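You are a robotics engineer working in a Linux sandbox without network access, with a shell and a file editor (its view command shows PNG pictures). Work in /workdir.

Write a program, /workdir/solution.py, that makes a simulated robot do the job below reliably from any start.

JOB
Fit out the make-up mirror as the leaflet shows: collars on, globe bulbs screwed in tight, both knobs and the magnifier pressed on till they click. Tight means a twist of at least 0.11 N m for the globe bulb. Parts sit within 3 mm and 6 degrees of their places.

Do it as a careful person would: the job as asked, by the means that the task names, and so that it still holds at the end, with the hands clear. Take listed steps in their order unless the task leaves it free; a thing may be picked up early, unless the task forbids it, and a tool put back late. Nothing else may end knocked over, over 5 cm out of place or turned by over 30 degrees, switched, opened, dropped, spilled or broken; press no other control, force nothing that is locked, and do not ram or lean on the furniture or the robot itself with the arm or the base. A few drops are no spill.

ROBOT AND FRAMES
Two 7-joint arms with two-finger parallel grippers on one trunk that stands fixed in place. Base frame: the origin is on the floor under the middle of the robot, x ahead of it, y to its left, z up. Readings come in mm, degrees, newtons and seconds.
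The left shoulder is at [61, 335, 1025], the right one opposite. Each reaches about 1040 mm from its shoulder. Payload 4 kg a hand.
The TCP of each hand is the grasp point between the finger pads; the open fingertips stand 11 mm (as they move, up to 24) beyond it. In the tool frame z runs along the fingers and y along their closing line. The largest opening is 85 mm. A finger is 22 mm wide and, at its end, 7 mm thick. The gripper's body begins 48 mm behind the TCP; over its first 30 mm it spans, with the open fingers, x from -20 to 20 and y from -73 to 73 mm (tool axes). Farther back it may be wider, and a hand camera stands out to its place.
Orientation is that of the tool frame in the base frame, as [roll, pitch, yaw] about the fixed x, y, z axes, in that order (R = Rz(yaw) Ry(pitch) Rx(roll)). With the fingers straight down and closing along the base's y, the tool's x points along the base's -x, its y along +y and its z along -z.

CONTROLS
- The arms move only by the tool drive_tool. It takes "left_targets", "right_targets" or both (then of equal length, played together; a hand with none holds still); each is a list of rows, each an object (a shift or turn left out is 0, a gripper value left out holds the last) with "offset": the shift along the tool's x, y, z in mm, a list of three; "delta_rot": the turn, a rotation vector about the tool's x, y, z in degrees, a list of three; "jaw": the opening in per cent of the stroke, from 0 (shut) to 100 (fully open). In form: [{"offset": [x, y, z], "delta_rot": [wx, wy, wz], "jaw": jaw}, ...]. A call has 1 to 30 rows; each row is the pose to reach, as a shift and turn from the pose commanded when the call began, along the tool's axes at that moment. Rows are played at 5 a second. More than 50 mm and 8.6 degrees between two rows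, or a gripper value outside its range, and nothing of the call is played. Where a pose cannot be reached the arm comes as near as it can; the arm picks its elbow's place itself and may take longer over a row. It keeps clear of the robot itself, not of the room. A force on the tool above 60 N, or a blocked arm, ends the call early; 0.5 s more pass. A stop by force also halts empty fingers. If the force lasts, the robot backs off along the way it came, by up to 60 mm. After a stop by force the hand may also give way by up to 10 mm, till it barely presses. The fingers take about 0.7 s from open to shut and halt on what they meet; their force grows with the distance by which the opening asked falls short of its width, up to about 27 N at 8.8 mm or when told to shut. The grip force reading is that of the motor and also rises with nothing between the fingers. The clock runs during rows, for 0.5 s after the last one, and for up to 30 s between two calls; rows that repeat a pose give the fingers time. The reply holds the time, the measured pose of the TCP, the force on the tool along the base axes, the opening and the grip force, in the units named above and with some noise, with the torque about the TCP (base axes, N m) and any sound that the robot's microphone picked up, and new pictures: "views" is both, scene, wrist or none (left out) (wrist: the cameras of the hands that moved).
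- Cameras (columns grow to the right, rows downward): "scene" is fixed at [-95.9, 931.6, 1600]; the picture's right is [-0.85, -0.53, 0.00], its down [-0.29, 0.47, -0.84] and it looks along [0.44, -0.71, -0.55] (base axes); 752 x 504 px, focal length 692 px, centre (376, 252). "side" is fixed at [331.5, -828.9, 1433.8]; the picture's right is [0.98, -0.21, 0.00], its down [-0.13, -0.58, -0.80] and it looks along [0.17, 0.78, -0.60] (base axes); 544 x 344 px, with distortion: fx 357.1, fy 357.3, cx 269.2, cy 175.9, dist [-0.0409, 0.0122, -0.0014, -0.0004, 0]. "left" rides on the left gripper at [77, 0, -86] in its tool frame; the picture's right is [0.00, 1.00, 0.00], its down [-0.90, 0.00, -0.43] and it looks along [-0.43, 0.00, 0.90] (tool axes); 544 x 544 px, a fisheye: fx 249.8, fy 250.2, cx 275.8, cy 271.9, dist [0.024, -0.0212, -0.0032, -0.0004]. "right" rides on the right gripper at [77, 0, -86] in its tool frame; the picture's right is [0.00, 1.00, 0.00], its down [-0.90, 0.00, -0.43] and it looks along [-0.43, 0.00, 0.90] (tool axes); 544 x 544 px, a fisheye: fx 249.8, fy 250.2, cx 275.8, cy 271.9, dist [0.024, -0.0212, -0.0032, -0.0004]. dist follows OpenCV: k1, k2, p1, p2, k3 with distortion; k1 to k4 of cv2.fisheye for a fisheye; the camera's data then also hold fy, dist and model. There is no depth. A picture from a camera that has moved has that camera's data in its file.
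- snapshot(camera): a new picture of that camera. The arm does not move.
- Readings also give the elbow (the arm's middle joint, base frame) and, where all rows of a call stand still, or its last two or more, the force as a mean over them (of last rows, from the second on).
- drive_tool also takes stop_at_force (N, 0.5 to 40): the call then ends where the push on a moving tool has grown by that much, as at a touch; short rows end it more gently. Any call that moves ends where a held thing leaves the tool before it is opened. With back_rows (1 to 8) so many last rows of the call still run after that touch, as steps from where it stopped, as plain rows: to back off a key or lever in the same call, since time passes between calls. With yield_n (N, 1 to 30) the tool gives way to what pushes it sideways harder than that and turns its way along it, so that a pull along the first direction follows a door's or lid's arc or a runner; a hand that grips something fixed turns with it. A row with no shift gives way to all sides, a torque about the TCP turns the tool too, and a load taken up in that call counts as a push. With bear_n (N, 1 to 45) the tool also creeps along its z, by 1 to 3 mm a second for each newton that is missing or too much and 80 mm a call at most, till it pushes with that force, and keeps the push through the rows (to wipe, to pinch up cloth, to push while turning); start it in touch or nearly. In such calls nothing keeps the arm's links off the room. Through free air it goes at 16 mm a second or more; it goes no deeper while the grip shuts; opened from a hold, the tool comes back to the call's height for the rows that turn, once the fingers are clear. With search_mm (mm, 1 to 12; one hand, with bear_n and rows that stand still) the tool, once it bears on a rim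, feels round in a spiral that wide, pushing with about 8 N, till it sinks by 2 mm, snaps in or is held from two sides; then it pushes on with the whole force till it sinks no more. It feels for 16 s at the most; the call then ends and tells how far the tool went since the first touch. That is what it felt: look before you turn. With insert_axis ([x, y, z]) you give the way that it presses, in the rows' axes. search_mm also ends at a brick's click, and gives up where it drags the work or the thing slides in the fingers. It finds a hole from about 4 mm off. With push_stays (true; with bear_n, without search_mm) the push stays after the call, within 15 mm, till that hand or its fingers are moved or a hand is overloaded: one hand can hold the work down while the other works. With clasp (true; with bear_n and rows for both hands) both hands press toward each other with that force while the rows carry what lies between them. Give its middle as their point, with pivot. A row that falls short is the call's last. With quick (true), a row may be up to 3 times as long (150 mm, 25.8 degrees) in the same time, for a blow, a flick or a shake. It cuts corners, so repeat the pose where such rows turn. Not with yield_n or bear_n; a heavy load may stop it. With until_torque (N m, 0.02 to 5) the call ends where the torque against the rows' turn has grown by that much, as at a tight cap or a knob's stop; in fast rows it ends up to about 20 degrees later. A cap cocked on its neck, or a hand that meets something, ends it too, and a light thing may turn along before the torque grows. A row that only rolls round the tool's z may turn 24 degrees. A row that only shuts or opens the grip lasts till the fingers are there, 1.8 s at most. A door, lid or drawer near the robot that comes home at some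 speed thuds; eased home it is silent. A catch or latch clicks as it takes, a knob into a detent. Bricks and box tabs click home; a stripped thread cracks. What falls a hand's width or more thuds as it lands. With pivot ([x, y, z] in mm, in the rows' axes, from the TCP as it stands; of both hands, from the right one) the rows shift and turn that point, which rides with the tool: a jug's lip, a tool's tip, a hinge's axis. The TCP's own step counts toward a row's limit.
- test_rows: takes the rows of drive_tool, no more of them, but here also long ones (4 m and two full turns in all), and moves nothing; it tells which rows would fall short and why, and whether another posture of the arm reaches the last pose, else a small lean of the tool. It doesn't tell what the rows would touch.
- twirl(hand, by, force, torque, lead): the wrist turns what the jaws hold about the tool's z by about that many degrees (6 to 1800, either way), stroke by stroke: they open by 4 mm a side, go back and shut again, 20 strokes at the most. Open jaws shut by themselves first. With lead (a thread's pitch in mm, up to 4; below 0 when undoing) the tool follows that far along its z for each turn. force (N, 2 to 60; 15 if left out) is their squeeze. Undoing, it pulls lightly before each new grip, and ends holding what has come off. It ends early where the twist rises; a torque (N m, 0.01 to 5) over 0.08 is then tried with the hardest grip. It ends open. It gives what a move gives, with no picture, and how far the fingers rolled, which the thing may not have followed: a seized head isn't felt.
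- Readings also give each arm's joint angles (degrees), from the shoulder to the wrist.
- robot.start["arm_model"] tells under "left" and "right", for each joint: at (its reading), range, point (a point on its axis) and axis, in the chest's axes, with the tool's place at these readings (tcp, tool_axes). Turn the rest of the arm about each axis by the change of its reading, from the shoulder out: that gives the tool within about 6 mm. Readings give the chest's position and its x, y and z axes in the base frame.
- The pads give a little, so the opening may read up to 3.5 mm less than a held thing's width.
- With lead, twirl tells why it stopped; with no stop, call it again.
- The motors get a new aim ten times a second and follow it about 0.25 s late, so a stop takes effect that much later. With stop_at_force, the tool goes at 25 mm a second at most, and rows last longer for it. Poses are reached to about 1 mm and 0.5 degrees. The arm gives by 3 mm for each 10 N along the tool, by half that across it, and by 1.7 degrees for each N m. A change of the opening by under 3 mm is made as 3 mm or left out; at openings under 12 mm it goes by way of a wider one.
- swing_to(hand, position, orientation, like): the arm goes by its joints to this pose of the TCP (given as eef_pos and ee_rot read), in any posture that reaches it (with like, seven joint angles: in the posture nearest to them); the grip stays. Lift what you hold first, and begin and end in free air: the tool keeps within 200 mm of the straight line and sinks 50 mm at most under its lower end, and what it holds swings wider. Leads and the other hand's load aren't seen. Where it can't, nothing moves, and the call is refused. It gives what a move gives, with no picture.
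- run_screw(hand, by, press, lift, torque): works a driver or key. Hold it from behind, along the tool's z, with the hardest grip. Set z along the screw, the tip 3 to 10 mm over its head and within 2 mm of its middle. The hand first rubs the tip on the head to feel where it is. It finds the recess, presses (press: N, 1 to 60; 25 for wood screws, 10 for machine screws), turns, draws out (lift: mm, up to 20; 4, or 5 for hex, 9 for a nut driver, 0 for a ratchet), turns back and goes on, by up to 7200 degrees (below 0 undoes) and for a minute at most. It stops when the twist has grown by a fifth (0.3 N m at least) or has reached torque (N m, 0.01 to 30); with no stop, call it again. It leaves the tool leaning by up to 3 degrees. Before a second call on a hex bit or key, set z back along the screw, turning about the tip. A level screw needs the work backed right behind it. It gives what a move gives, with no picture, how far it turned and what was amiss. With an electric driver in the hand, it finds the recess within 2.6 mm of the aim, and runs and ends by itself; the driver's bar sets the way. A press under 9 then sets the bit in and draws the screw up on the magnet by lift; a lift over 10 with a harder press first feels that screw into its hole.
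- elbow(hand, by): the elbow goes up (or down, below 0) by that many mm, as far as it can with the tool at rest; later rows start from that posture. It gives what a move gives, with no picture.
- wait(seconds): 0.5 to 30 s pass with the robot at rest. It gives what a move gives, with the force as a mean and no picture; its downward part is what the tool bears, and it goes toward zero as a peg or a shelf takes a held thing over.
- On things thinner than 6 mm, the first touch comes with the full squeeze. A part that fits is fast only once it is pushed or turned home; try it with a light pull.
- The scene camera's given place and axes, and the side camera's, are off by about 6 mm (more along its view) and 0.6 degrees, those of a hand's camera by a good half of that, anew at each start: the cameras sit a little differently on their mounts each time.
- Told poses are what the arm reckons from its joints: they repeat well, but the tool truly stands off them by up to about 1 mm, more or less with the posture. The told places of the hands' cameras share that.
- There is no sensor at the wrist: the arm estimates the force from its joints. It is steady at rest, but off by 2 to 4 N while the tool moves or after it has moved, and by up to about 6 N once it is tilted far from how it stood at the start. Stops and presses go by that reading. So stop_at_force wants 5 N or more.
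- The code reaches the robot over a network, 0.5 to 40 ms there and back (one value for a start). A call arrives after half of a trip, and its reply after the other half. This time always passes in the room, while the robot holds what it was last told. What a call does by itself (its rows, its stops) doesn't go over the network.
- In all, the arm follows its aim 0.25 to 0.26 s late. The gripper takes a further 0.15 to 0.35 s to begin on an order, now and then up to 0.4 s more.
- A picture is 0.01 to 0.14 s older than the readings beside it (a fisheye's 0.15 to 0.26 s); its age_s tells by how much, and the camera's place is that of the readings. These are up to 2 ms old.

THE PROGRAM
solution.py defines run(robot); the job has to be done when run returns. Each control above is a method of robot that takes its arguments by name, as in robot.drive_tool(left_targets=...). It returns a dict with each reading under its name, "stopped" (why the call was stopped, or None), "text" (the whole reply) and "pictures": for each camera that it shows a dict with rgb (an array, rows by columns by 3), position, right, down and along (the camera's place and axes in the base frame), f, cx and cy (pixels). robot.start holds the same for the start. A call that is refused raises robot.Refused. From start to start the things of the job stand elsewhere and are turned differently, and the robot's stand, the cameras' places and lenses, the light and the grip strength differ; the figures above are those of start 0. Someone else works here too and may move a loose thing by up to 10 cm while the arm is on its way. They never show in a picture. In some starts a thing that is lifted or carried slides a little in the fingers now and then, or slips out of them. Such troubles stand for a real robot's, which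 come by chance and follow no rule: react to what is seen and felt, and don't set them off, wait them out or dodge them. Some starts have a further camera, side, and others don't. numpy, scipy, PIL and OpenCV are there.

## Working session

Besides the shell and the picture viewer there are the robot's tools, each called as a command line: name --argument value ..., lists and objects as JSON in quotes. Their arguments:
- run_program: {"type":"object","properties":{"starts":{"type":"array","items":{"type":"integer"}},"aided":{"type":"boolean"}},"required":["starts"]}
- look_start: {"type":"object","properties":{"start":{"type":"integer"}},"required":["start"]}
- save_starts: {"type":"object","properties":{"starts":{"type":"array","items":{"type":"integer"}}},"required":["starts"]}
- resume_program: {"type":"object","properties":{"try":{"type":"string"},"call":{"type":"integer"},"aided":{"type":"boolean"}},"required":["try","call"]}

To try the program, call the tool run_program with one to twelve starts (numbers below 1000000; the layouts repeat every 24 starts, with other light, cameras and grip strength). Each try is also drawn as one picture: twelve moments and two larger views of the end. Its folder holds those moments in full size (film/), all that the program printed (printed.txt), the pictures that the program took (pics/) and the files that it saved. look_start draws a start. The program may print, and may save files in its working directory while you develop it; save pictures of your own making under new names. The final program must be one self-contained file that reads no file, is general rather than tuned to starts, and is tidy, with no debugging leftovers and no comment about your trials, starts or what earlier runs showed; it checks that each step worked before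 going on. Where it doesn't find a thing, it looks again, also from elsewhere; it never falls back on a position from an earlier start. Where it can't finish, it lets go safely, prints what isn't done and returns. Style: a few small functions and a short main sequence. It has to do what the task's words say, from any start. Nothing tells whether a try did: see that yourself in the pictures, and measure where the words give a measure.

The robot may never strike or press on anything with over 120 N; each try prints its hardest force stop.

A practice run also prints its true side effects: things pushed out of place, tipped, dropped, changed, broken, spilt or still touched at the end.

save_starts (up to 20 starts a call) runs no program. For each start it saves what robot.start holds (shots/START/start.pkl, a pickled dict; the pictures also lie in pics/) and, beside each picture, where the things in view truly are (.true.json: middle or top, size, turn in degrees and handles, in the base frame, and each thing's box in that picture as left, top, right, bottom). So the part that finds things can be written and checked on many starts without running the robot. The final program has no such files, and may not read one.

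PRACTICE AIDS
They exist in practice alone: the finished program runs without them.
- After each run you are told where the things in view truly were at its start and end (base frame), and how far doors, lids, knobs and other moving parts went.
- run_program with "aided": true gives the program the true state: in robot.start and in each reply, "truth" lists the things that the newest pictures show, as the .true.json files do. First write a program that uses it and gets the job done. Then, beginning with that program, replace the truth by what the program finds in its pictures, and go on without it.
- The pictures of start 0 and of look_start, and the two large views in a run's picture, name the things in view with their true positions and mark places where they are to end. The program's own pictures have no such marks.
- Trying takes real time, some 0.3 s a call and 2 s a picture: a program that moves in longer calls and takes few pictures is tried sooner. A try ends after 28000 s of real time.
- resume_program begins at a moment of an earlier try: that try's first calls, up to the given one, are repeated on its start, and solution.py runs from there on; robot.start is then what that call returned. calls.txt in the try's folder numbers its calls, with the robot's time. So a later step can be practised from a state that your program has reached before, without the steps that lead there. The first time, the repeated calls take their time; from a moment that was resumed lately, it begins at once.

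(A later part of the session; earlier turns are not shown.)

View /workdir/v/b.png

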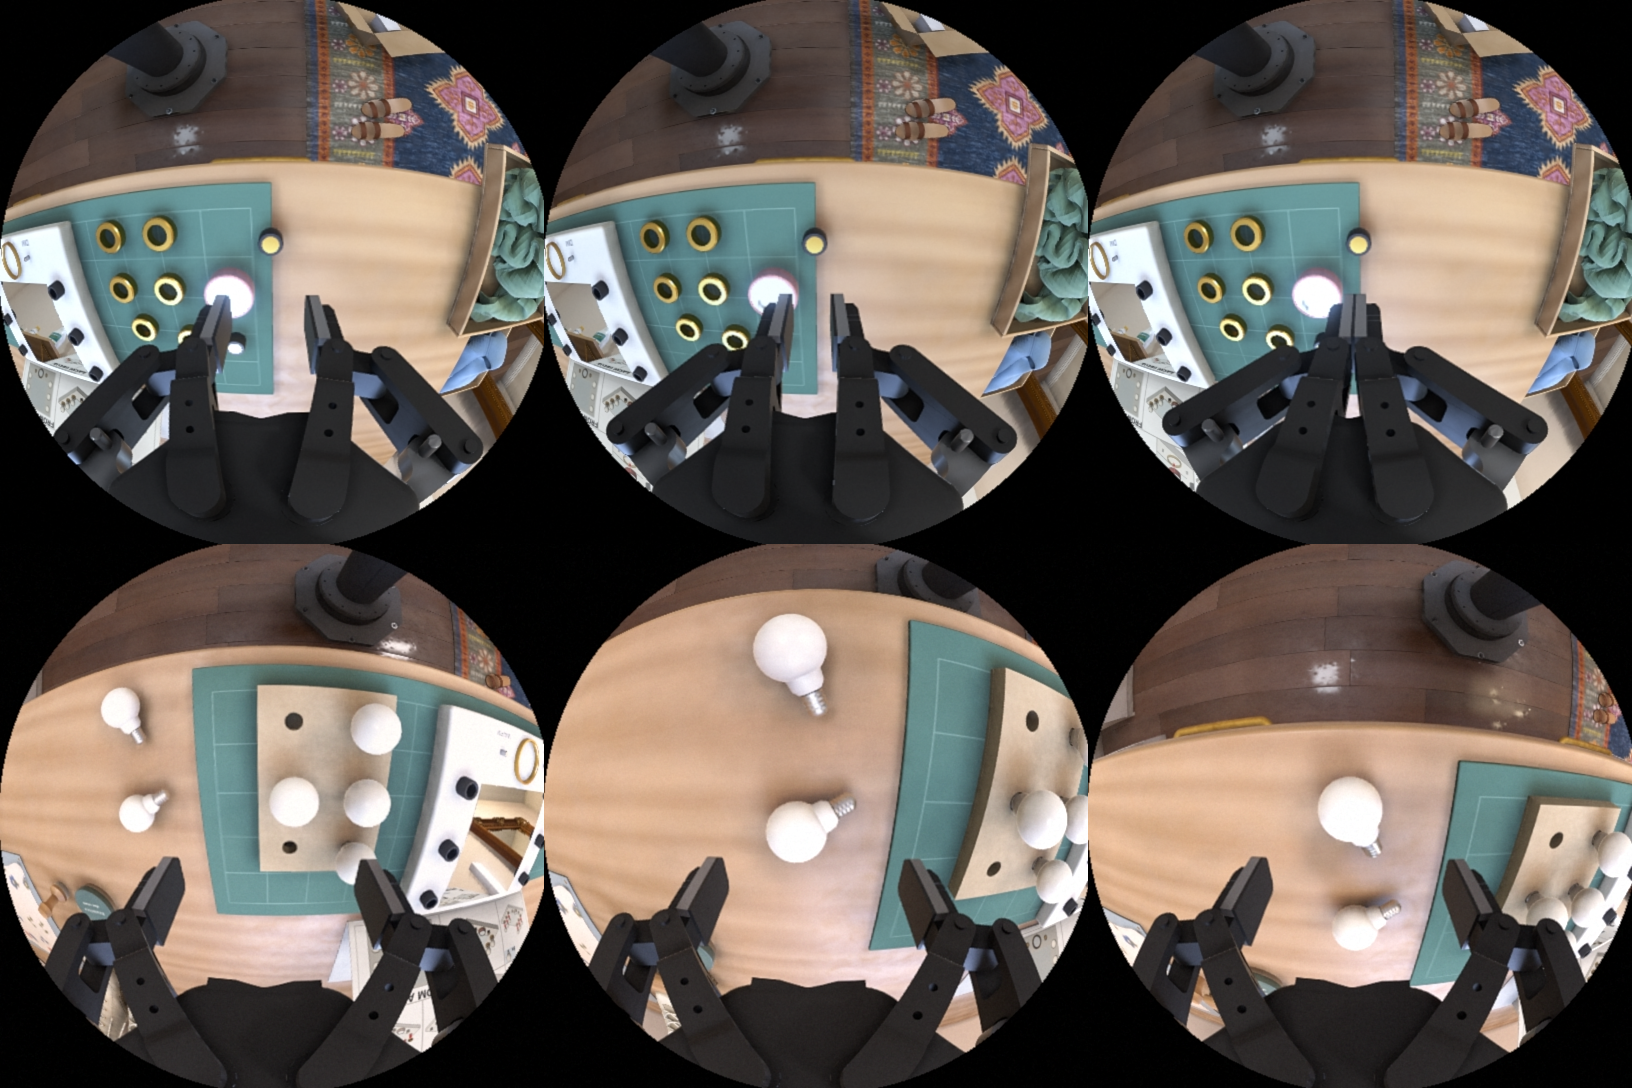

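```bash
cd /workdir; cat > vt.py <<'E'
import numpy as np, cv2, json
from PIL import Image
def load(path):
    d=json.load(open(path.replace('.png','.json'))); d={k:(np.array(v) if isinstance(v,list) else v) for k,v in d.items()}
    d['rgb']=np.array(Image.open(path).convert('RGB')); return d
def axes(c):
    M=np.stack([c['right'],c['down'],c['along']],1); u,_,v=np.linalg.svd(M); return u@v
def proj(c,P):
    q=(np.asarray(P,float)-c['position'])@axes(c)
    r=np.hypot(q[...,0],q[...,1])+1e-9
    if c.get('model')=='fisheye':
        t=np.arctan2(r,q[...,2]); k=c['dist']; t2=t*t
        s=t*(1+t2*(k[0]+t2*(k[1]+t2*(k[2]+t2*k[3]))))/r
    else: s=1/q[...,2]
    return np.stack([c['cx']+c['f']*s*q[...,0],c['cy']+c.get('fy',c['f'])*s*q[...,1]],-1)
def ray(c,uv):
    uv=np.asarray(uv,float); x=(uv[...,0]-c['cx'])/c['f']; y=(uv[...,1]-c['cy'])/c.get('fy',c['f'])
    if c.get('model')=='fisheye':
        r=np.hypot(x,y)+1e-9; t=r.copy(); k=c['dist']
        for _ in range(20):
            t2=t*t; t=r/(1+t2*(k[0]+t2*(k[1]+t2*(k[2]+t2*k[3]))))
        d=np.stack([np.sin(t)*x/r,np.sin(t)*y/r,np.cos(t)],-1)
    else:
        d=np.stack([x,y,np.ones_like(x)],-1); d/=np.linalg.norm(d,axis=-1,keepdims=True)
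    return d@axes(c).T
def ortho(c,z,x0,x1,y0,y1,res=1.0):
    xs=np.arange(x1,x0,-res); ys=np.arange(y1,y0,-res)
    X,Y=np.meshgrid(xs,ys,indexing='ij'); uv=proj(c,np.stack([X,Y,np.full_like(X,z)],-1)).astype(np.float32)
    return cv2.remap(c['rgb'],uv[...,0],uv[...,1],cv2.INTER_CUBIC)
def tri(cs,uvs):
    A=np.zeros((3,3));b=np.zeros(3)
    for c,uv in zip(cs,uvs):
        d=ray(c,uv);M=np.eye(3)-np.outer(d,d);A+=M;b+=M@c['position']
    P=np.linalg.solve(A,b); return P,[np.round(proj(c,P)-uv,1) for c,uv in zip(cs,uvs)]
E
python3 -c "
from vt import *
L=lambda n:load(f'runs/004_start0/pics/{n:03d}_left.png')
a,b,c,d,e,f=L(11),L(13),L(15),L(17),L(6),L(8)
print('near L socket',tri([a,b,d],[(414,132),(966-544,286),(282,787-544)]))
print('near R socket',tri([a,b],[(173,126),(664-544,286)]))
print('mid L',tri([a,d],[(406,202),(281,886-544)]))
print('far L',tri([a,d,e],[(395,265),(280,942-544),(543-306/1.5,543-611/1.5)]))
print('ring',tri([a,b,d],[(298,78),(813-544,226),(106,727-544)]))
print('dim',tri([a,b,c,d],[(363,81),(908-544,226),(1378-1088,273),(183,712-544)]))
print('warm',tri([a,b,c],[(230,76),(719-544,227),(1185-1088,273)]))
print('corner nl',tri([a,b,c,d],[(435,75),(1008-544,189),(1521-1088,217),(335,655-544)]))
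print('leaflet foot l',tri([e,f],[(543-222/1.5,543-566/1.5),(543-(926-816)/1.5,543-543/1.5)]))
print('leaflet foot r',tri([e,f],[(543-703/1.5,543-541/1.5),(543-(1417-816)/1.5,543-560/1.5)]))
print('leaflet 3',tri([e,f],[(543-493/1.5,543-244/1.5),(543-(1161-816)/1.5,543-240/1.5)]))
"

```

```text
near L socket (array([568.47449104, 132.25843525, 838.42542303]), [array([0.5, 1.4]), array([-0.2,  2.1]), array([-0.9, -5.1])])
near R socket (array([ 568.30271955, -103.43227356,  837.69520582]), [array([0.4, 0.2]), array([-0.5, -0.2])])
mid L (array([642.75735471, 131.81503113, 840.56313552]), [array([0.9, 0.9]), array([-1.3, -1.4])])
far L (array([722.07012712, 133.77637803, 836.31881677]), [array([-1.6,  2.1]), array([1.1, 2.9]), array([ 1.2, -5.8])])
ring (array([526.95595206,  15.00684763, 829.30238118]), [array([0.5, 1. ]), array([-0.5,  0.7]), array([-0.4, -2. ])])
dim (array([523.86455771,  76.59766485, 833.79301306]), [array([0.5, 0.8]), array([-1.4,  0. ]), array([-0.6,  2.7]), array([ 1.1, -4. ])])
warm (array([523.59093636, -47.82563325, 833.90634462]), [array([0.2, 0.1]), array([-0.8, -1.3]), array([0.6, 1.2])])
corner nl (array([490.4106072 , 165.24569871, 823.98328535]), [array([-1.1,  0.2]), array([-0.6,  0.3]), array([0.6, 2.2]), array([ 1.9, -3.3])])
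leaflet foot l (array([778.15039657, 213.91709333, 809.63126981]), [array([-0. ,  0.5]), array([ 0.1, -0.4])])
leaflet foot r (array([ 785.55851444, -195.6862341 ,  802.0121013 ]), [array([0.1, 0.9]), array([-0.1, -1. ])])
leaflet 3 (array([ 913.72354715,    6.52443295, 1022.12457929]), [array([-0.1,  0.9]), array([-0. , -0.9])])
```

```bash
cd /workdir; python3 -c "
import pickle
for s in range(24):
    st=pickle.load(open(f'shots/{s}/start.pkl','rb'))
    print(s,st['left_joint angles'],st['right_joint angles'],st['pictures']['left']['f'],st['pictures']['right']['f'],st['pictures']['left']['rgb'].shape, st['pictures']['left']['model'])
" | head -24
cat > base.py <<'E'
import numpy as np, cv2, pickle
from scipy.spatial.transform import Rotation as Rot

TOP = np.diag([1.0, -1.0, -1.0])
def rz(d): return Rot.from_euler('z', d, degrees=True).as_matrix()
def ry(d): return Rot.from_euler('y', d, degrees=True).as_matrix()
def rx(d): return Rot.from_euler('x', d, degrees=True).as_matrix()
def ori(heading, tilt, roll=0): return rz(heading) @ ry(-tilt) @ TOP @ rz(roll)

class Arm:
    def __init__(s, robot, side):
        s.robot, s.side = robot, side
        s.sign = 1 if side == 'left' else -1
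        s.shoulder = np.array([61, 335 * s.sign, 1025.])
        s.take(robot.start)
    def take(s, r):
        s.r = r
        s.p = np.array(r[s.side + '_eef_pos'], float)
        s.R = Rot.from_euler('xyz', r[s.side + '_ee_rot'], degrees=True).as_matrix()
        s.width = r[s.side + '_width']; s.force = np.array(r[s.side + '_force'])
        s.q = np.array(r[s.side + '_joint angles'])
        return r
    def rows(s, p, R=None, jaw=None, step=45, turn=8):
        R = s.R if R is None else R
        d = s.R.T @ (np.array(p, float) - s.p); w = Rot.from_matrix(s.R.T @ R).as_rotvec(degrees=True)
        n = max(1, int(np.ceil(max(np.linalg.norm(d) / step, np.linalg.norm(w) / turn))))
        out = [dict(offset=(d * k / n).tolist(), delta_rot=(w * k / n).tolist()) for k in range(1, n + 1)]
        if jaw is not None:
            for o in out: o['jaw'] = jaw / 0.85
        return out
    def drive(s, rows, **kw):
        return s.take(s.robot.drive_tool(**{s.side + '_targets': rows}, **kw))
    def go(s, p, R=None, jaw=None, step=45, turn=8, hold=0, **kw):
        while True:
            rows = s.rows(p, R, jaw, step, turn)
            rows += rows[-1:] * hold
            r = s.drive(rows[:30], **kw)
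            if len(rows) <= 30 or r['stopped']: return r
    def fine(s, p, R, **kw):
        s.go(p, R, hold=2, **kw)
        if np.linalg.norm(s.p - p) > 0.4: s.go(p, R, hold=2)
    def flip(s):
        n = 8; a = -s.sign * np.sign(s.q[6]) * 170
        s.drive([dict(delta_rot=[0, 0, a * k / n]) for k in range(1, n + 1)])
    def heading(s, p): return np.degrees(np.arctan2(p[1] - s.shoulder[1], p[0] - s.shoulder[0]))
    def jaw(s, mm, **kw):
        return s.drive([dict(jaw=mm / 0.85)], **kw)
    def snap(s, tag=''):
        pic = s.robot.snapshot(camera=s.side)['pictures'][s.side]
        LOG.append(dict(pic, tag=tag, side=s.side, p=s.p.copy(), R=s.R.copy(), width=s.width))
        return pic
    def show(s, tag=''):
        print(tag, s.side, 't', s.r['clock'], 'p', s.p, 'rot', s.r[s.side + '_ee_rot'], 'w', s.width, 'F', s.force, 'M', s.r[s.side+'_moment'], 'q', s.q, 'stop', s.r['stopped'])
        known = ('clock', 'left_', 'right_', 'chest')
        for l in s.r['text'].split('\n'):
            if l and not l.startswith(known): print('     >', l)
LOG = []
def save(): pickle.dump(LOG, open('log.pkl', 'wb'))
def truth(robot, name): return [t for t in robot.start['truth'] if t['name'] == name] if isinstance(robot.start['truth'], list) else robot.start['truth']
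E
cat > ex2.py <<'E'
def run(robot):
    print(str(robot.start['truth'])[:300])
    L, R = Arm(robot, 'left'), Arm(robot, 'right')
    m = np.array([625, 20, 0.])
    R.go([400, -350, 1100]); R.flip(); R.show('flip')
    L.go([400, 350, 1100]); L.flip(); L.show('flip')
    for A in (L, R):
        s = A.sign
        for dx, dy, z, h, t, ro in [(0, 0, 1000, -20, 25, 0), (-30, 0, 930, 50, 20, 0), (-30, 0, 930, -80, 20, 0), (40, 118, 900, -10, 45, 0), (-80, 60, 870, -20, 25, 0), (-80, -60, 870, -30, 45, 0),
                                    (-100, 0, 870, -30, 0, 0), (-40, -100, 900, -40, 35, 60), (-60, 100, 900, -20, 20, -90)]:
            A.go(m + [dx, s * dy, z], ori(s * h, t, s * ro), hold=3); A.show(); A.snap('cal')
        A.go([450, s * 300, 1050], ori(0, 25)); A.show()
    # look at the hands
    R.go([560, -40, 950], ori(0, 0), jaw=40, hold=2); R.show()
    L.go([560, 250, 1000], ori(-90, 90+25), hold=2); L.show(); L.snap('hand')
    R.go([560, -40, 950], ori(-80, 0), jaw=85, hold=2); R.show(); L.snap('hand')
    L.go([450, 300, 1050], ori(0, 25)); L.show()
    for p, o in [([585, -260, 960], ori(0, 25)), ([560, -440, 900], ori(0, 25)), ([560, -440, 880], ori(40, 45)), ([560, -440, 880], ori(-40, 45)), ([585, -280, 900], ori(50, 65)), ([585, -250, 920], ori(-30, 10))]:
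        R.go(p, o, hold=2); R.show(); R.snap('bulb')
    save()
E
cat base.py ex2.py > solution.py
```

```text
0 [5.7, 6.1, -12.7, 81.9, 1.4, 92.2, 161.7] [14.0, 19.9, -23.9, 70.3, 8.0, 91.4, 143.5] 249.8 249.8 (544, 544, 3) fisheye
1 [5.0, 12.7, -23.6, 73.2, 5.1, 95.0, 152.5] [-2.1, 15.4, -35.8, 76.7, 8.9, 90.7, 147.4] 249.8 249.8 (544, 544, 3) fisheye
2 [-7.3, 13.0, -37.3, 81.0, 7.8, 88.6, 150.6] [-34.6, 14.7, -68.1, 79.9, 13.7, 94.5, 148.2] 249.8 249.8 (544, 544, 3) fisheye
3 [6.1, 17.7, -30.5, 70.3, 8.9, 94.2, 145.2] [-2.0, 14.6, -34.6, 74.3, 8.3, 93.5, 148.7] 249.8 249.8 (544, 544, 3) fisheye
4 [0.9, 6.2, -17.7, 86.1, 1.9, 88.0, 161.4] [2.6, 17.8, -33.6, 78.2, 9.7, 86.9, 144.5] 249.8 249.8 (544, 544, 3) fisheye
5 [-7.5, 17.6, -23.8, 83.7, 7.1, 80.1, 163.5] [-15.7, 14.2, -48.4, 78.9, 10.6, 91.5, 148.4] 249.8 249.8 (544, 544, 3) fisheye
6 [-5.8, 18.6, -23.8, 81.9, 7.5, 81.0, 162.0] [-3.6, 15.4, -37.2, 78.9, 9.2, 88.9, 147.3] 249.8 249.8 (544, 544, 3) fisheye
7 [128.9, -34.0, 73.2, 92.9, 32.7, 96.8, 125.4] [-11.2, 18.5, -48.7, 84.4, 13.9, 83.3, 142.4] 249.8 249.8 (544, 544, 3) fisheye
8 [-3.2, 11.8, -30.3, 85.2, 5.9, 84.6, 152.9] [-2.7, 13.7, -33.9, 74.9, 7.7, 93.7, 149.9] 249.8 249.8 (544, 544, 3) fisheye
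9 [-24.9, 10.9, -52.2, 82.8, 8.7, 90.3, 153.2] [41.2, 14.3, -0.1, 70.2, 0.0, 95.5, 138.7] 249.8 249.8 (544, 544, 3) fisheye
10 [4.4, 17.6, -29.1, 86.8, 8.7, 77.9, 145.8] [-34.3, 30.1, -73.0, 80.0, 28.6, 90.2, 143.9] 249.8 249.8 (544, 544, 3) fisheye
11 [-13.1, 17.1, -50.3, 78.5, 13.0, 90.2, 144.2] [-11.6, 15.5, -46.4, 78.0, 11.2, 91.1, 146.5] 249.8 249.8 (544, 544, 3) fisheye
12 [-0.3, 18.4, -35.7, 86.6, 10.8, 78.5, 143.8] [-21.7, 17.5, -58.2, 85.1, 14.9, 85.7, 143.6] 249.8 249.8 (544, 544, 3) fisheye
13 [-37.2, 27.7, -72.0, 81.0, 26.2, 89.8, 147.3] [36.8, 11.0, -2.1, 73.8, 0.4, 95.2, 141.2] 249.8 249.8 (544, 544, 3) fisheye
14 [-30.7, 5.5, 11.0, 97.9, -1.1, 76.7, -138.1] [-19.0, 14.0, -50.7, 82.7, 10.7, 88.2, 148.6] 249.8 249.8 (544, 544, 3) fisheye
15 [34.7, 10.4, -4.2, 78.4, 0.7, 91.2, 141.2] [-36.5, 19.5, -75.9, 84.4, 18.9, 90.6, 141.6] 249.8 249.8 (544, 544, 3) fisheye
16 [-42.4, 25.7, -73.6, 81.9, 24.6, 90.3, 150.6] [11.4, 19.0, -25.9, 71.2, 8.2, 91.7, 144.2] 249.8 249.8 (544, 544, 3) fisheye
17 [5.2, 5.3, -12.0, 80.5, 1.1, 94.4, 163.0] [3.1, 18.5, -34.2, 77.8, 10.3, 86.8, 143.5] 249.8 249.8 (544, 544, 3) fisheye
18 [2.9, 13.9, -27.8, 72.8, 6.3, 94.7, 150.5] [-23.4, 17.9, -59.7, 87.7, 15.6, 83.3, 143.0] 249.8 249.8 (544, 544, 3) fisheye
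19 [-10.1, 13.4, -41.6, 76.8, 8.9, 93.0, 149.8] [-49.2, 5.2, -2.4, 93.6, 0.2, 81.2, -133.3] 249.8 249.8 (544, 544, 3) fisheye
20 [-22.4, 22.2, -47.4, 83.2, 16.3, 81.7, 154.8] [5.6, 18.4, -32.2, 71.0, 9.7, 93.3, 144.1] 249.8 249.8 (544, 544, 3) fisheye
21 [-2.6, 10.3, -28.1, 79.8, 4.9, 91.1, 155.0] [-29.0, 30.7, -68.7, 79.3, 28.4, 88.6, 142.7] 249.8 249.8 (544, 544, 3) fisheye
22 [119.2, -24.6, 96.4, 95.9, 24.7, 81.9, 154.1] [14.5, 20.4, -23.7, 73.2, 8.1, 88.0, 143.0] 249.8 249.8 (544, 544, 3) fisheye
23 [-17.5, 24.6, 27.8, 80.1, -11.4, 78.1, -134.5] [40.5, 27.0, 68.9, 85.2, -25.2, 85.0, -151.6] 249.8 249.8 (544, 544, 3) fisheye
```

run_program --starts '[0]' --aided true

```text
start 0: the program ran to its end; ended at 104 s after 60 calls; force stops 0; side effects: none; picture: runs/005_start0/film.png
truly, at the start (base frame, mm): make-up mirror middle [625.0, 20.0, 827.0], turned -90.0 degrees; brass collar middle [515.0, 235.0, 811.0], turned -90.0 degrees; brass collar middle [515.0, 300.0, 811.0], turned -90.0 degrees; brass collar middle [580.0, 235.0, 811.0], turned -90.0 degrees; brass collar middle [580.0, 300.0, 811.0], turned -90.0 degrees; brass collar middle [638.0, 250.0, 811.0], turned -137.0 degrees; brass collar middle [651.0, 314.0, 811.0], turned 26.0 degrees; globe bulb middle [523.0, -219.0, 841.0], turned -90.0 degrees; globe bulb middle [585.0, -219.0, 841.0], turned -90.0 degrees; globe bulb middle [647.0, -219.0, 841.0], turned -90.0 degrees; globe bulb middle [606.0, -435.0, 817.0], turned 28.0 degrees; globe bulb middle [585.0, -281.0, 841.0], turned -90.0 degrees; globe bulb middle [510.0, -442.0, 817.0], turned 137.0 degrees; dimmer knob middle [526.0, 414.0, 814.0], turned -123.0 degrees; dimmer knob middle [655.0, 370.0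, 814.0], turned -90.0 degrees; spot magnifier middle [582.0, 370.0, 815.0], turned -90.0 degrees
truly, at the end (base frame, mm): make-up mirror middle [625.0, 20.0, 827.0], turned -90.0 degrees; brass collar middle [515.0, 235.0, 811.0], turned -90.0 degrees; brass collar middle [515.0, 300.0, 811.0], turned -90.0 degrees; brass collar middle [580.0, 235.0, 811.0], turned -90.0 degrees; brass collar middle [580.0, 300.0, 811.0], turned -90.0 degrees; brass collar middle [638.0, 250.0, 811.0], turned -137.0 degrees; brass collar middle [651.0, 314.0, 811.0], turned 26.0 degrees; globe bulb middle [523.0, -219.0, 841.0], turned -90.0 degrees; globe bulb middle [585.0, -219.0, 841.0], turned -90.0 degrees; globe bulb middle [647.0, -219.0, 841.0], turned -90.0 degrees; globe bulb middle [606.0, -435.0, 817.0], turned 28.0 degrees; globe bulb middle [585.0, -281.0, 841.0], turned -90.0 degrees; globe bulb middle [510.0, -442.0, 817.0], turned 137.0 degrees; dimmer knob middle [526.0, 414.0, 814.0], turned -123.0 degrees; dimmer knob middle [655.0, 370.0, 814.0], turned -90.0 degrees; spot magnifier middle [582.0, 370.0, 815.0], turned -90.0 degrees
.9  16.7  45.4 -21.1] stop None
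     > right joints allow a turn about the tool's z of: [160.0, -250.0]
 right t 75.4 p [560. -40. 949.] rot [-180.0, 0.0, -0.2] w 40.0 F [ 0.9 -0.9 -1.1] M [0.31, 0.02, 0.01] q [ 48.7  44.2  39.4  65.8 -26.8  78.6 -12.6] stop None
     > right joints allow a turn about the tool's z of: [180.0, -230.0]
 left t 79.3 p [559.4 250.  998.7] rot [0.6, -65.1, 89.6] w 85.2 F [-3.1 -0.2  0.8] M [-0.58, -0.04, 0.79] q [ 123.5 -123.    71.8   83.6   13.2   68.8   86.5] stop None
     > left joints allow a turn about the tool's z of: [90.0, -320.0]
 right t 82.2 p [560.5 -40.1 950.3] rot [180.0, 0.0, -79.8] w 85.2 F [-1.3 -1.5 -0.2] M [0.26, -0.24, -0.01] q [ 55.2  49.   57.2  65.9 -39.7  84.  -84.5] stop None
     > right joints allow a turn about the tool's z of: [100.0, -310.0]
 left t 85.8 p [ 450.   300.  1049.3] rot [179.9, -24.9, -0.1] w 85.2 F [-0.8  2.   0.5] M [-0.25, -0.24, -0.01] q [ 40.7  -6.1  31.4 116.4   9.6  44.4 -14.1] stop None
     > left joints allow a turn about the tool's z of: [250.0, -160.0]
 right t 89.0 p [ 584.  -260.1  961. ] rot [-179.8, -24.8, -0.3] w 85.2 F [-2.4 -0.9 -1.3] M [0.21, -0.29, -0.23] q [ 39.2  22.4  39.7 106.  -22.6  33.1  11.5] stop None
     > right joints allow a turn about the tool's z of: [220.0, -240.0]
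 right t 90.9 p [ 560.2 -440.6  899.9] rot [179.7, -24.9, 0.1] w 85.2 F [ 0.2 -2.8  0. ] M [0.51, -0.19, 0.2] q [ -1.8  24.3  19.8 113.5 -40.   24.3  52.3] stop None
     > right joints allow a turn about the tool's z of: [250.0, -220.0]
 right t 93.2 p [ 559.9 -439.6  880.5] rot [180.0, -45.1, 40.0] w 85.2 F [-1.5 -2.4 -1.5] M [0.32, -0.29, -0.09] q [-60.6  41.8 -34.6 110.8 -48.1  28.9 117.8] stop None
     > right joints allow a turn about the tool's z of: [310.0, -160.0]
 right t 96.6 p [ 560.3 -440.6  879.1] rot [179.9, -44.8, -40.1] w 85.2 F [-0.7 -2.5 -0.6] M [0.32, -0.26, -0.07] q [-39.6  56.9 -71.8 125.2 -70.1 -82.8  51.2] stop None
     > right joints allow a turn about the tool's z of: [240.0, -130.0]
 right t 100.0 p [ 584.1 -279.7  900.4] rot [179.5, -64.9, 50.4] w 85.2 F [-0.2 -2.4 -0.2] M [0.16, -0.23, -0.06] q [-67.3  72.  -70.2 118.2 -12.5   3.5  96.7] stop None
     > right joints allow a turn about the tool's z of: [330.0, -170.0]
 right t 104.2 p [ 585.1 -249.8  919.9] rot [-179.8, -10.2, -29.8] w 85.2 F [-1.1 -3.   0. ] M [0.44, -0.15, 0.0] q [ 45.9  40.4  57.1  90.8 -33.6  58.8 -12.4] stop None
     > right joints allow a turn about the tool's z of: [190.0, -260.0]
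```

```bash
cd /workdir; ls runs/005_start0; grep -v '>' runs/005_start0/printed.txt | head -24 | cut -c1-200; cat > lm.py <<'E'
import sys,pickle
from PIL import Image
# lm.py log out cols scale idx... [crop=]
a=sys.argv[1:]; crop=None
if a[-1].startswith('crop='): crop=tuple(map(int,a.pop()[5:].split(',')))
L=pickle.load(open(a[0],'rb')); out,cols,sc=a[1],int(a[2]),float(a[3])
idx=[]
for t in a[4:]:
    if t.lstrip('-').isdigit(): idx.append(int(t))
    else: idx+=[i for i,l in enumerate(L) if l['tag']==t]
ims=[Image.fromarray(L[i]['rgb']) for i in idx]
if crop: ims=[i.crop(crop) for i in ims]
ims=[i.resize((int(i.width*sc),int(i.height*sc)),Image.LANCZOS) for i in ims]
w=max(i.width for i in ims);h=max(i.height for i in ims)
W=Image.new('RGB',(w*cols,h*((len(ims)+cols-1)//cols)))
for k,i in enumerate(ims): W.paste(i,((k%cols)*w,(k//cols)*h))
W.save(out); print(idx)
E
python3 lm.py runs/005_start0/log.pkl v/a.png 4 0.8 0 1 3 4 5 7 hand 20 22 24 25
```

```text
calls.txt
film
film.png
log.pkl
pics
printed.txt
solution.py
[{'name': 'make-up mirror', 'centre': [625.0, 20.0, 827.0], 'size': [300.0, 270.0, 44.0], 'yaw': -90.0, 'tilt': 0, 'foot_top_z': [805.0, 849.0]}, {'name': 'brass collar', 'centre': [515.0, 235.0, 811.
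flip right t 5.8 p [ 400.6 -349.5 1100.5] rot [179.9, 0.2, 9.6] w 85.2 F [ 0.5 -1.2  0.2] M [0.23, 0.01, -0.13] q [ 2.1  3.9  5.9 92.4 -0.2 83.8 13.5] stop None
flip left t 11.6 p [ 399.8  350.4 1100.3] rot [-180.0, 0.1, -9.8] w 85.2 F [-0.5  1.9  0. ] M [-0.35, -0.07, 0.09] q [ 1.3  3.7  5.4 92.7 -0.3 83.7 13.8] stop None
 left t 14.7 p [ 624.4   18.5 1000.1] rot [-179.9, -25.1, -20.2] w 85.2 F [-2.3 -0.6  0.3] M [0.07, -0.23, 0.07] q [ 29.1  31.4  -3.2  77.8   9.   46.5 -16.1] stop None
 left t 17.6 p [594.7  20.4 930.2] rot [179.8, -20.0, 50.1] w 85.2 F [-1.5  2.3  1.1] M [-0.36, -0.23, -0.15] q [ 49.3  47.5  21.3  60.7   4.6  71.9 -86.2] stop None
 left t 22.1 p [594.6  20.3 930.1] rot [180.0, -19.9, -80.0] w 85.2 F [-2.4 -0.1 -0.5] M [-0.2, -0.25, 0.19] q [  4.2  44.3 -33.9  73.4   8.7  55.2  48.5] stop None
 left t 25.2 p [665.4 137.1 899.4] rot [179.7, -44.8, -10.0] w 85.2 F [-3.   0.4  1.2] M [0.01, -0.22, -0.01] q [ 29.6  34.1  12.  110.4 -11.8  -8.1   0.2] stop None
 left t 27.2 p [545.3  80.7 870.3] rot [-179.6, -25.1, -19.8] w 85.2 F [-0.2  1.1  0.9] M [-0.31, 0.14, 0.06] q [ 39.9  30.3  14.4 109.6 -10.7  16.2   0.3] stop None
 left t 28.9 p [544.3 -40.5 870.2] rot [179.6, -45.0, -29.7] w 85.2 F [-1.  -0.5  1.1] M [-0.06, -0.2, 0.05] q [ 4.760e+01  3.570e+01  8.900e+00  1.165e+02 -1.180e+01 -1.640e+01
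  1.000e-01] stop None
 left t 31.4 p [525.1  19.9 869.9] rot [-180.0, 0.0, -30.3] w 85.2 F [ 0.2 -0.2 -1.6] M [0.05, -0.17, 0.16] q [38.2 42.7  8.5 77.  -6.6 60.8  1.6] stop None
 left t 34.5 p [585.5 -80.1 899.9] rot [-148.9, -16.6, -104.6] w 85.2 F [-2.   1.7 -0.5] M [-0.2, -0.24, 0.1] q [30.8 37.6 -9.8 93.9 16.5 14.5 48.5] stop None
 left t 40.1 p [565.2 120.  900. ] rot [160.0, 0.1, 69.7] w 85.2 F [-1.9 -0.1 -1.4] M [-0.05, -0.48, 0.09] q [ 51.7  33.2  43.1 102.9 -40.3  37.  -57.7] stop None
 left t 42.4 p [ 448.8  299.9 1050.3] rot [-179.9, -25.4, 0.1] w 85.2 F [-1.4 -1.2 -1.6] M [0.06, -0.5, 0.16] q [ 61.6  -9.4  48.  117.3  17.6  45.2 -22.4] stop None
 right t 45.5 p [ 622.    21.2 1000.2] rot [179.9, -25.2, 20.4] w 85.2 F [ 1.2 -2.6 -1.1] M [0.36, 0.08, -0.06] q [ 33.1  33.9  -2.9  73.5  10.7  48.6 -20.2] stop None
 right t 48.4 p [594.7  19.9 930.4] rot [-179.9, -20.0, -49.8] w 85.2 F [-1.1 -2.8 -2.4] M [0.4, -0.18, 0.05] q [ 50.4  51.5  20.   52.    4.6  77.2 -88.5] stop None
 right t 53.0 p [596.   19.7 930.3] rot [180.0, -20.0, 80.0] w 85.2 F [ 0.7 -3.9 -0.4] M [0.58, 0.12, -0.06] q [  9.2  46.2 -33.1  69.    9.9  56.4  44.8] stop None
 right t 56.1 p [663.9 -97.8 899.9] rot [179.9, -44.8, 10.2] w 85.2 F [ 0.2 -2.5 -1.2] M [0.32, -0.12, 0.19] q [ 40.6  36.2  20.8 107.6  -8.2  -5.2  -9.8] stop None
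 right t 58.0 p [545.3 -39.1 869.9] rot [-179.9, -25.0, 19.8] w 85.2 F [ 0.5 -4.2 -0.3] M [0.55, -0.02, 0.08] q [ 44.1  32.5  14.6 105.3  -6.9  18.8  -7.5] stop None
 right t 59.8 p [545.4  79.5 869.7] rot [-179.7, -45.1, 29.6] w 85.2 F [ 0.3 -2.1  0. ] M [0.19, -0.12, 0.05] q [ 57.7  38.5  17.9 111.5  -7.6 -12.3 -10.2] stop None
 right t 62.2 p [525.1  19.8 870.1] rot [179.6, 0.0, 30.0] w 85.2 F [ 0.4 -0.8 -1.2] M [0.33, -0.01, 0.12] q [41.4 45.6  8.6 70.9 -6.4 63.9 -2.6] stop None
 right t 65.4 p [584.8 120.2 900.8] rot [148.6, -16.9, 104.7] w 85.2 F [-0.2 -1.9 -0.4] M [0.22, -0.08, -0.03] q [36.1 39.8 -7.4 89.  17.2 16.8 44.6] stop None
 right t 70.7 p [565.7 -80.  900.4] rot [-160.1, -0.1, -69.8] w 85.2 F [ 0.4 -2.5 -0.4] M [0.34, 0.04, -0.07] q [ 56.2  35.6  44.2  99.2 -38.9  38.6 -64.2] stop None
 right t 73.0 p [ 449.9 -299.8 1050.1] rot [-180.0, -25.1, 0.1] w 85.2 F [-0.2 -1.3 -1. ] M [0.24, -0.07, -0.06] q [ 62.2  -9.1  49.1 116.9  16.7  45.4 -21.1] stop None
[0, 1, 3, 4, 5, 7, 18, 19, 20, 22, 24, 25]
```

View /workdir/v/a.png

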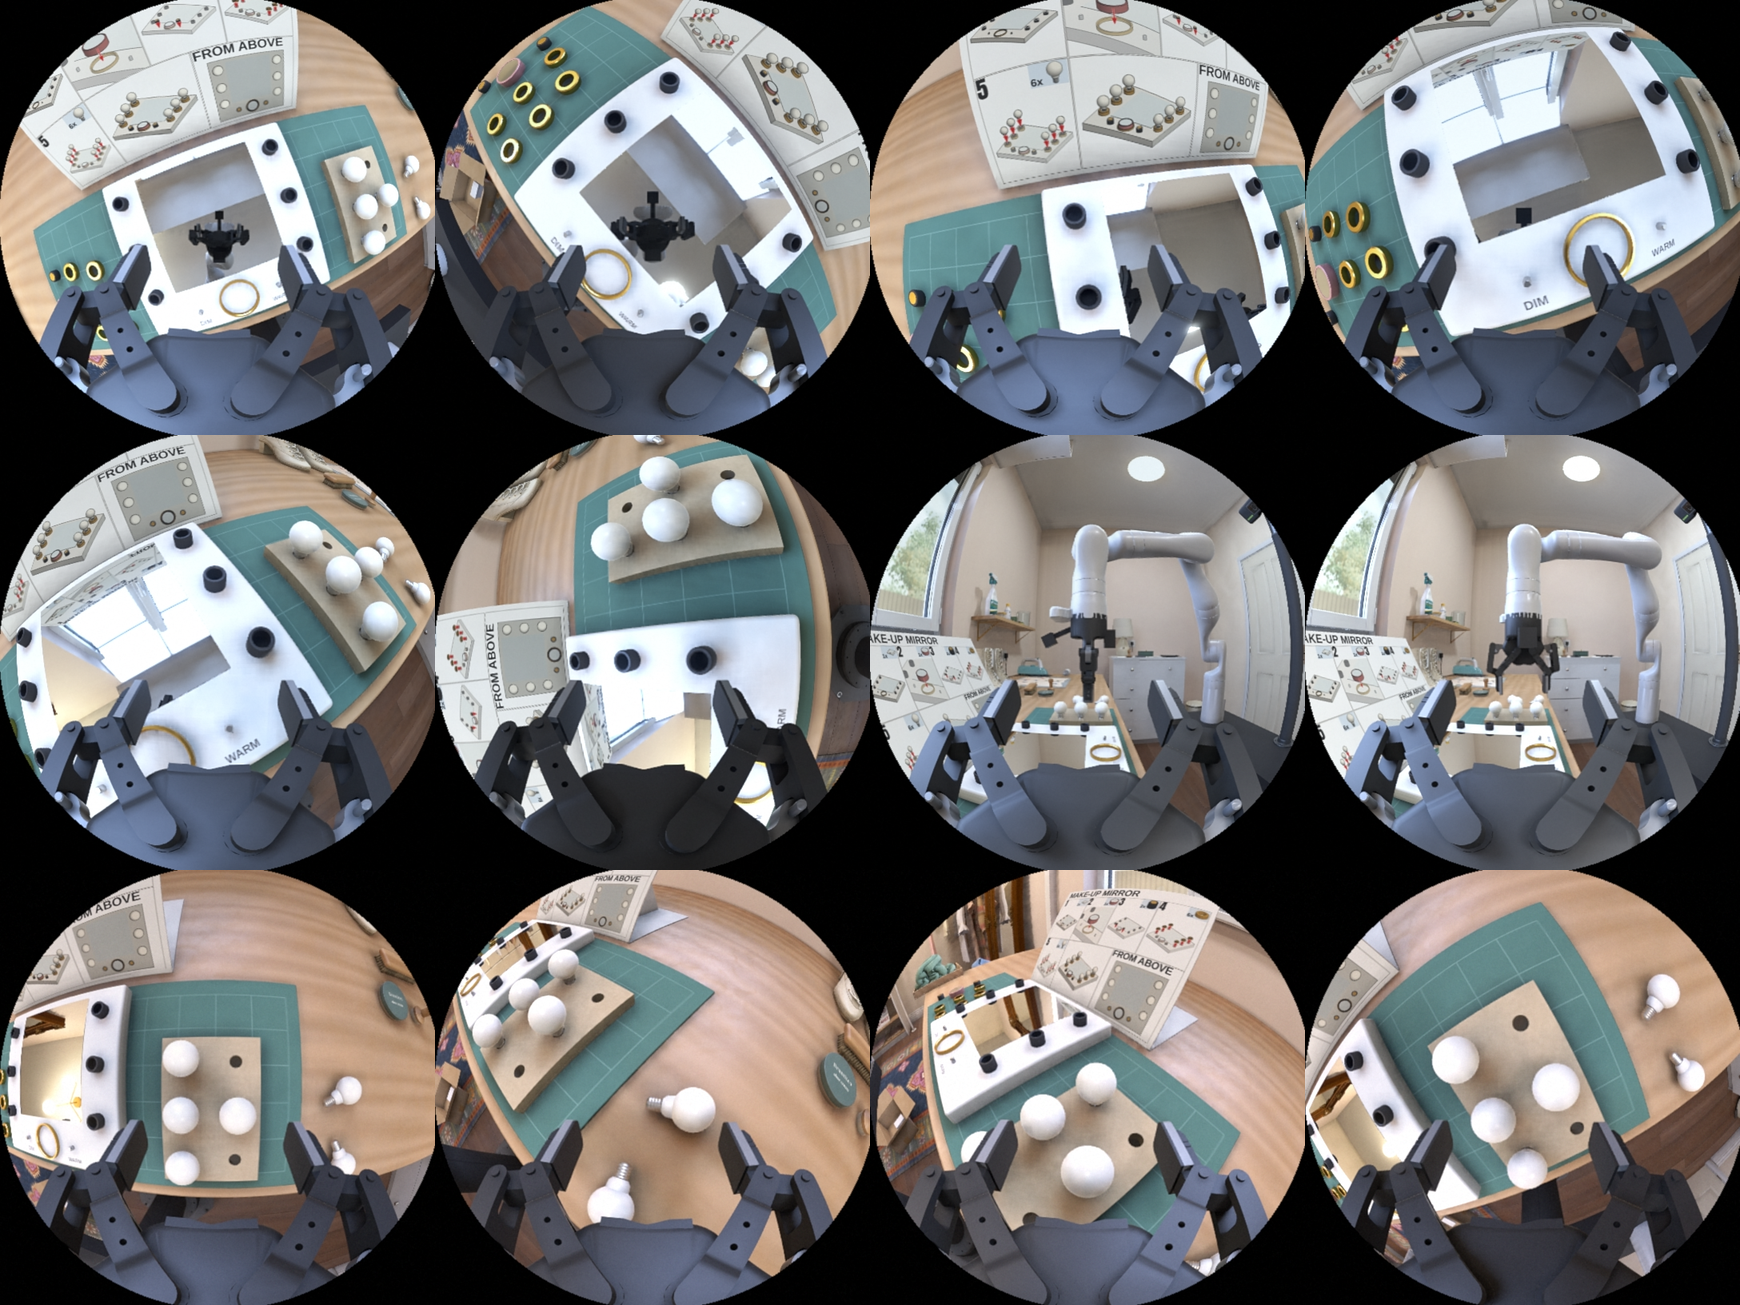

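```bash
cd /workdir; cat > geo.py <<'E'
from vt import *
import pickle
from scipy.spatial.transform import Rotation as Rot
from scipy.optimize import least_squares
from scipy import ndimage as ndi
np.set_printoptions(precision=2,suppress=True,linewidth=150)
def fix(c,x):
    A=axes(c); A2=A@Rot.from_rotvec(x[3:6],degrees=True).as_matrix()
    return dict(c,position=c['position']+A@x[:3],right=A2[:,0],down=A2[:,1],along=A2[:,2])
PH=np.linspace(0,2*np.pi,32,endpoint=False); N=np.stack([np.cos(PH),np.sin(PH),0*PH],1); T=np.stack([-np.sin(PH),np.cos(PH),0*PH],1)
def cyl(c,xy,r,z0,z1,vis=None):
    P=np.array([xy[0],xy[1],0])+r*N
    if vis is None: vis=((c['position']-P)*N).sum(1)>0
    P[:,2]=np.where(vis,z0,z1); return P,vis
def free(uv):
    u,v=uv[...,0],uv[...,1]; du=np.abs(u-276)
    return (np.hypot(u-276,v-272)<265)&~((v>400)|((v>295)&(du>68-(v-295)*0.12)&(du<135+(v-295)*2)))
def meas(c,g,P,Tn,out,span,sign):
    uv=proj(c,P); t=proj(c,P+Tn*.1)-uv; n=np.stack([t[:,1],-t[:,0]],1); n/=np.linalg.norm(n,axis=1,keepdims=True)
    n*=np.sign(((proj(c,P+out*.1)-uv)*n).sum(1))[:,None]
    s=np.arange(-span,span+.01,.25); q=uv[:,None]+n[:,None]*s[None,:,None]
    v=ndi.map_coordinates(g,[q[...,1],q[...,0]],order=1); d=sign*ndi.gaussian_filter1d(v,3,axis=1,order=1)*4
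    k=d.argmax(1); ok=(k>0)&(k<len(s)-1)&free(uv); 
    return uv+n*s[k][:,None],n,ok,d.max(1)
E
cat > g1.py <<'E'
from geo import *
L=[l for l in pickle.load(open('runs/005_start0/log.pkl','rb')) if l['tag']=='cal']
# params: cams 12, sockets 6x2, r, z0,z1
x=np.r_[np.zeros(12),np.array([[572,138],[647,138],[722,138],[572,-98],[647,-98],[722,-98]]).ravel(),11,829,849]
def cam(l,x): return fix(l,x[:6] if l['side']=='left' else x[6:12])
for span in (9,6,3,2):
    obs=[]
    for i,l in enumerate(L):
        c=cam(l,x); g=l['rgb'].astype(np.float32).mean(2)
        for k in range(6):
            P,vis=cyl(c,x[12+2*k:14+2*k],*x[24:27])
            if not free(proj(c,P)).all(): continue
            m,n,ok,st=meas(c,g,P,T,N,span,1); ok&=st>25
            obs.append((i,k,vis,m,n,ok))
    def res(x,split=False):
        cs=[cam(l,x) for l in L]
        r=[(((proj(cs[i],cyl(cs[i],x[12+2*k:14+2*k],*x[24:27],vis)[0])-m)*n).sum(1))[ok] for i,k,vis,m,n,ok in obs]
        return r if split else np.concatenate(r)
    x=least_squares(res,x,loss='soft_l1',f_scale=.5).x
    print(span,len(obs),np.std(res(x)),x[:6],x[6:12],x[24:]); 
print(x[12:24].reshape(6,2)-[625,20])
r=res(x,True)
for i in range(len(L)):
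    rr=[(rk,o[4][o[5]]) for rk,o in zip(r,obs) if o[0]==i]
    a=np.concatenate([q[0] for q in rr]); n=np.concatenate([q[1] for q in rr])
    print(i,len(rr),np.linalg.lstsq(np.c_[n,np.ones(len(n))],a,rcond=None)[0],a.std().round(2))
np.save('cal0.npy',x)
E
time python3 g1.py
```

```text
9 58 1.0293808534541138 [ 4.86  1.44 -4.04 -0.34  0.06  0.2 ] [ 3.13 -0.21  5.34 -0.14  0.01 -0.31] [ 10.28 832.72 847.29]
6 60 0.5141269770269074 [ 4.97  1.51 -3.92 -0.31  0.01  0.2 ] [ 3.17 -0.01  5.48 -0.04 -0.   -0.36] [ 10.72 832.51 847.24]
3 60 0.4363396283232983 [ 4.99  1.46 -3.91 -0.32  0.01  0.2 ] [ 3.14 -0.02  5.49 -0.04  0.   -0.36] [ 10.72 832.48 847.25]
2 60 0.361934011543988 [ 4.99  1.54 -3.87 -0.3   0.    0.2 ] [ 3.05  0.04  5.5  -0.03  0.03 -0.36] [ 10.7  832.46 847.32]
[[ -54.72  117.04]
 [  20.32  117.19]
 [  95.5   117.34]
 [ -54.93 -118.77]
 [  20.36 -118.94]
 [  95.51 -118.89]]
0 3 [ 0.21 -0.13  0.18] 0.24
1 3 [0.2  0.26 0.05] 0.29
2 3 [-0.4  -0.3   0.01] 0.39
3 4 [0.05 0.17 0.02] 0.25
4 5 [-0.09 -0.11 -0.05] 0.22
5 5 [ 0.32  0.19 -0.04] 0.35
6 2 [-0.14 -0.55 -0.19] 0.42
7 3 [-0.24 -0.38 -0.02] 0.36
8 3 [-0.14  0.29 -0.08] 0.32
9 3 [-0.21  0.1   0.21] 0.23
10 4 [0.28 0.68 0.03] 0.54
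11 3 [ 0.27 -0.72  0.12] 0.58
12 4 [ 0.13 -0.25  0.08] 0.31
13 4 [-0.35 -0.2  -0.03] 0.32
14 5 [ 0.12  0.18 -0.  ] 0.24
15 2 [-0.4  -0.45 -0.11] 0.51
16 1 [-0.09 -0.48  0.1 ] 0.37
17 3 [-0.02  0.3  -0.09] 0.29
real	0m2.332s
user	0m3.757s
sys	0m0.096s
```

```bash
cd /workdir; cat > g2.py <<'E'
from geo import *
from PIL import Image
x=np.load('cal0.npy')
L=[fix(l,x[:6] if l['side']=='left' else x[6:12]) for l in pickle.load(open('runs/005_start0/log.pkl','rb'))]
O=lambda n,s='left':fix(load(f'runs/004_start0/pics/{n:03d}_{s}.png'),x[:6] if s=='left' else x[6:12])
def side(c,P,a,b,h=40,res=.2):
    s=np.arange(-h,h,res); G=np.array(P)+s[None,:,None]*np.array(a)-s[:,None,None]*np.array(b)
    uv=proj(c,G).astype(np.float32); im=cv2.remap(c['rgb'],uv[...,0],uv[...,1],cv2.INTER_CUBIC)
    for k in range(0,len(s),int(round(10/res))):
        im[k,::4]=(255,0,0); im[::4,k]=(255,0,0)
    return im
X,Y,Z=np.eye(3)
ims=[side(O(13),[530,20,835],-Y,X),side(O(17),[570,138,849],-Y,X,20,.1),side(O(15),[527,82,838],-Y,X,20,.1),side(O(22),[580,300,818],-Y,X,20,.1),
side(O(22),[582,370,825],-Y,X),side(O(24),[526,414,822],-Y,X,20,.1),side(L[7],[527,-42,840],X,Z,20,.1),side(L[8],[570,138,840],-Y,Z,20,.1),
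side(O(43,'right'),[510,-442,818],-Y,X),side(L[22],[606,-435,818],-Y,X),side(L[7],[585,-219,840],X,Z),side(L[24],[647,-281,821],-Y,X)]
Image.fromarray(np.vstack([np.hstack(ims[i*4:i*4+4]) for i in range(3)])).save('v/a.png')
ims=[side(L[18],[560,-40,1050],-X,Z,160,.4),side(L[19],[560,-40,1050],-X,Z,160,.4)]
Image.fromarray(np.hstack(ims)).save('v/b.png')
E
python3 g2.py
```

```text
(no output)
```

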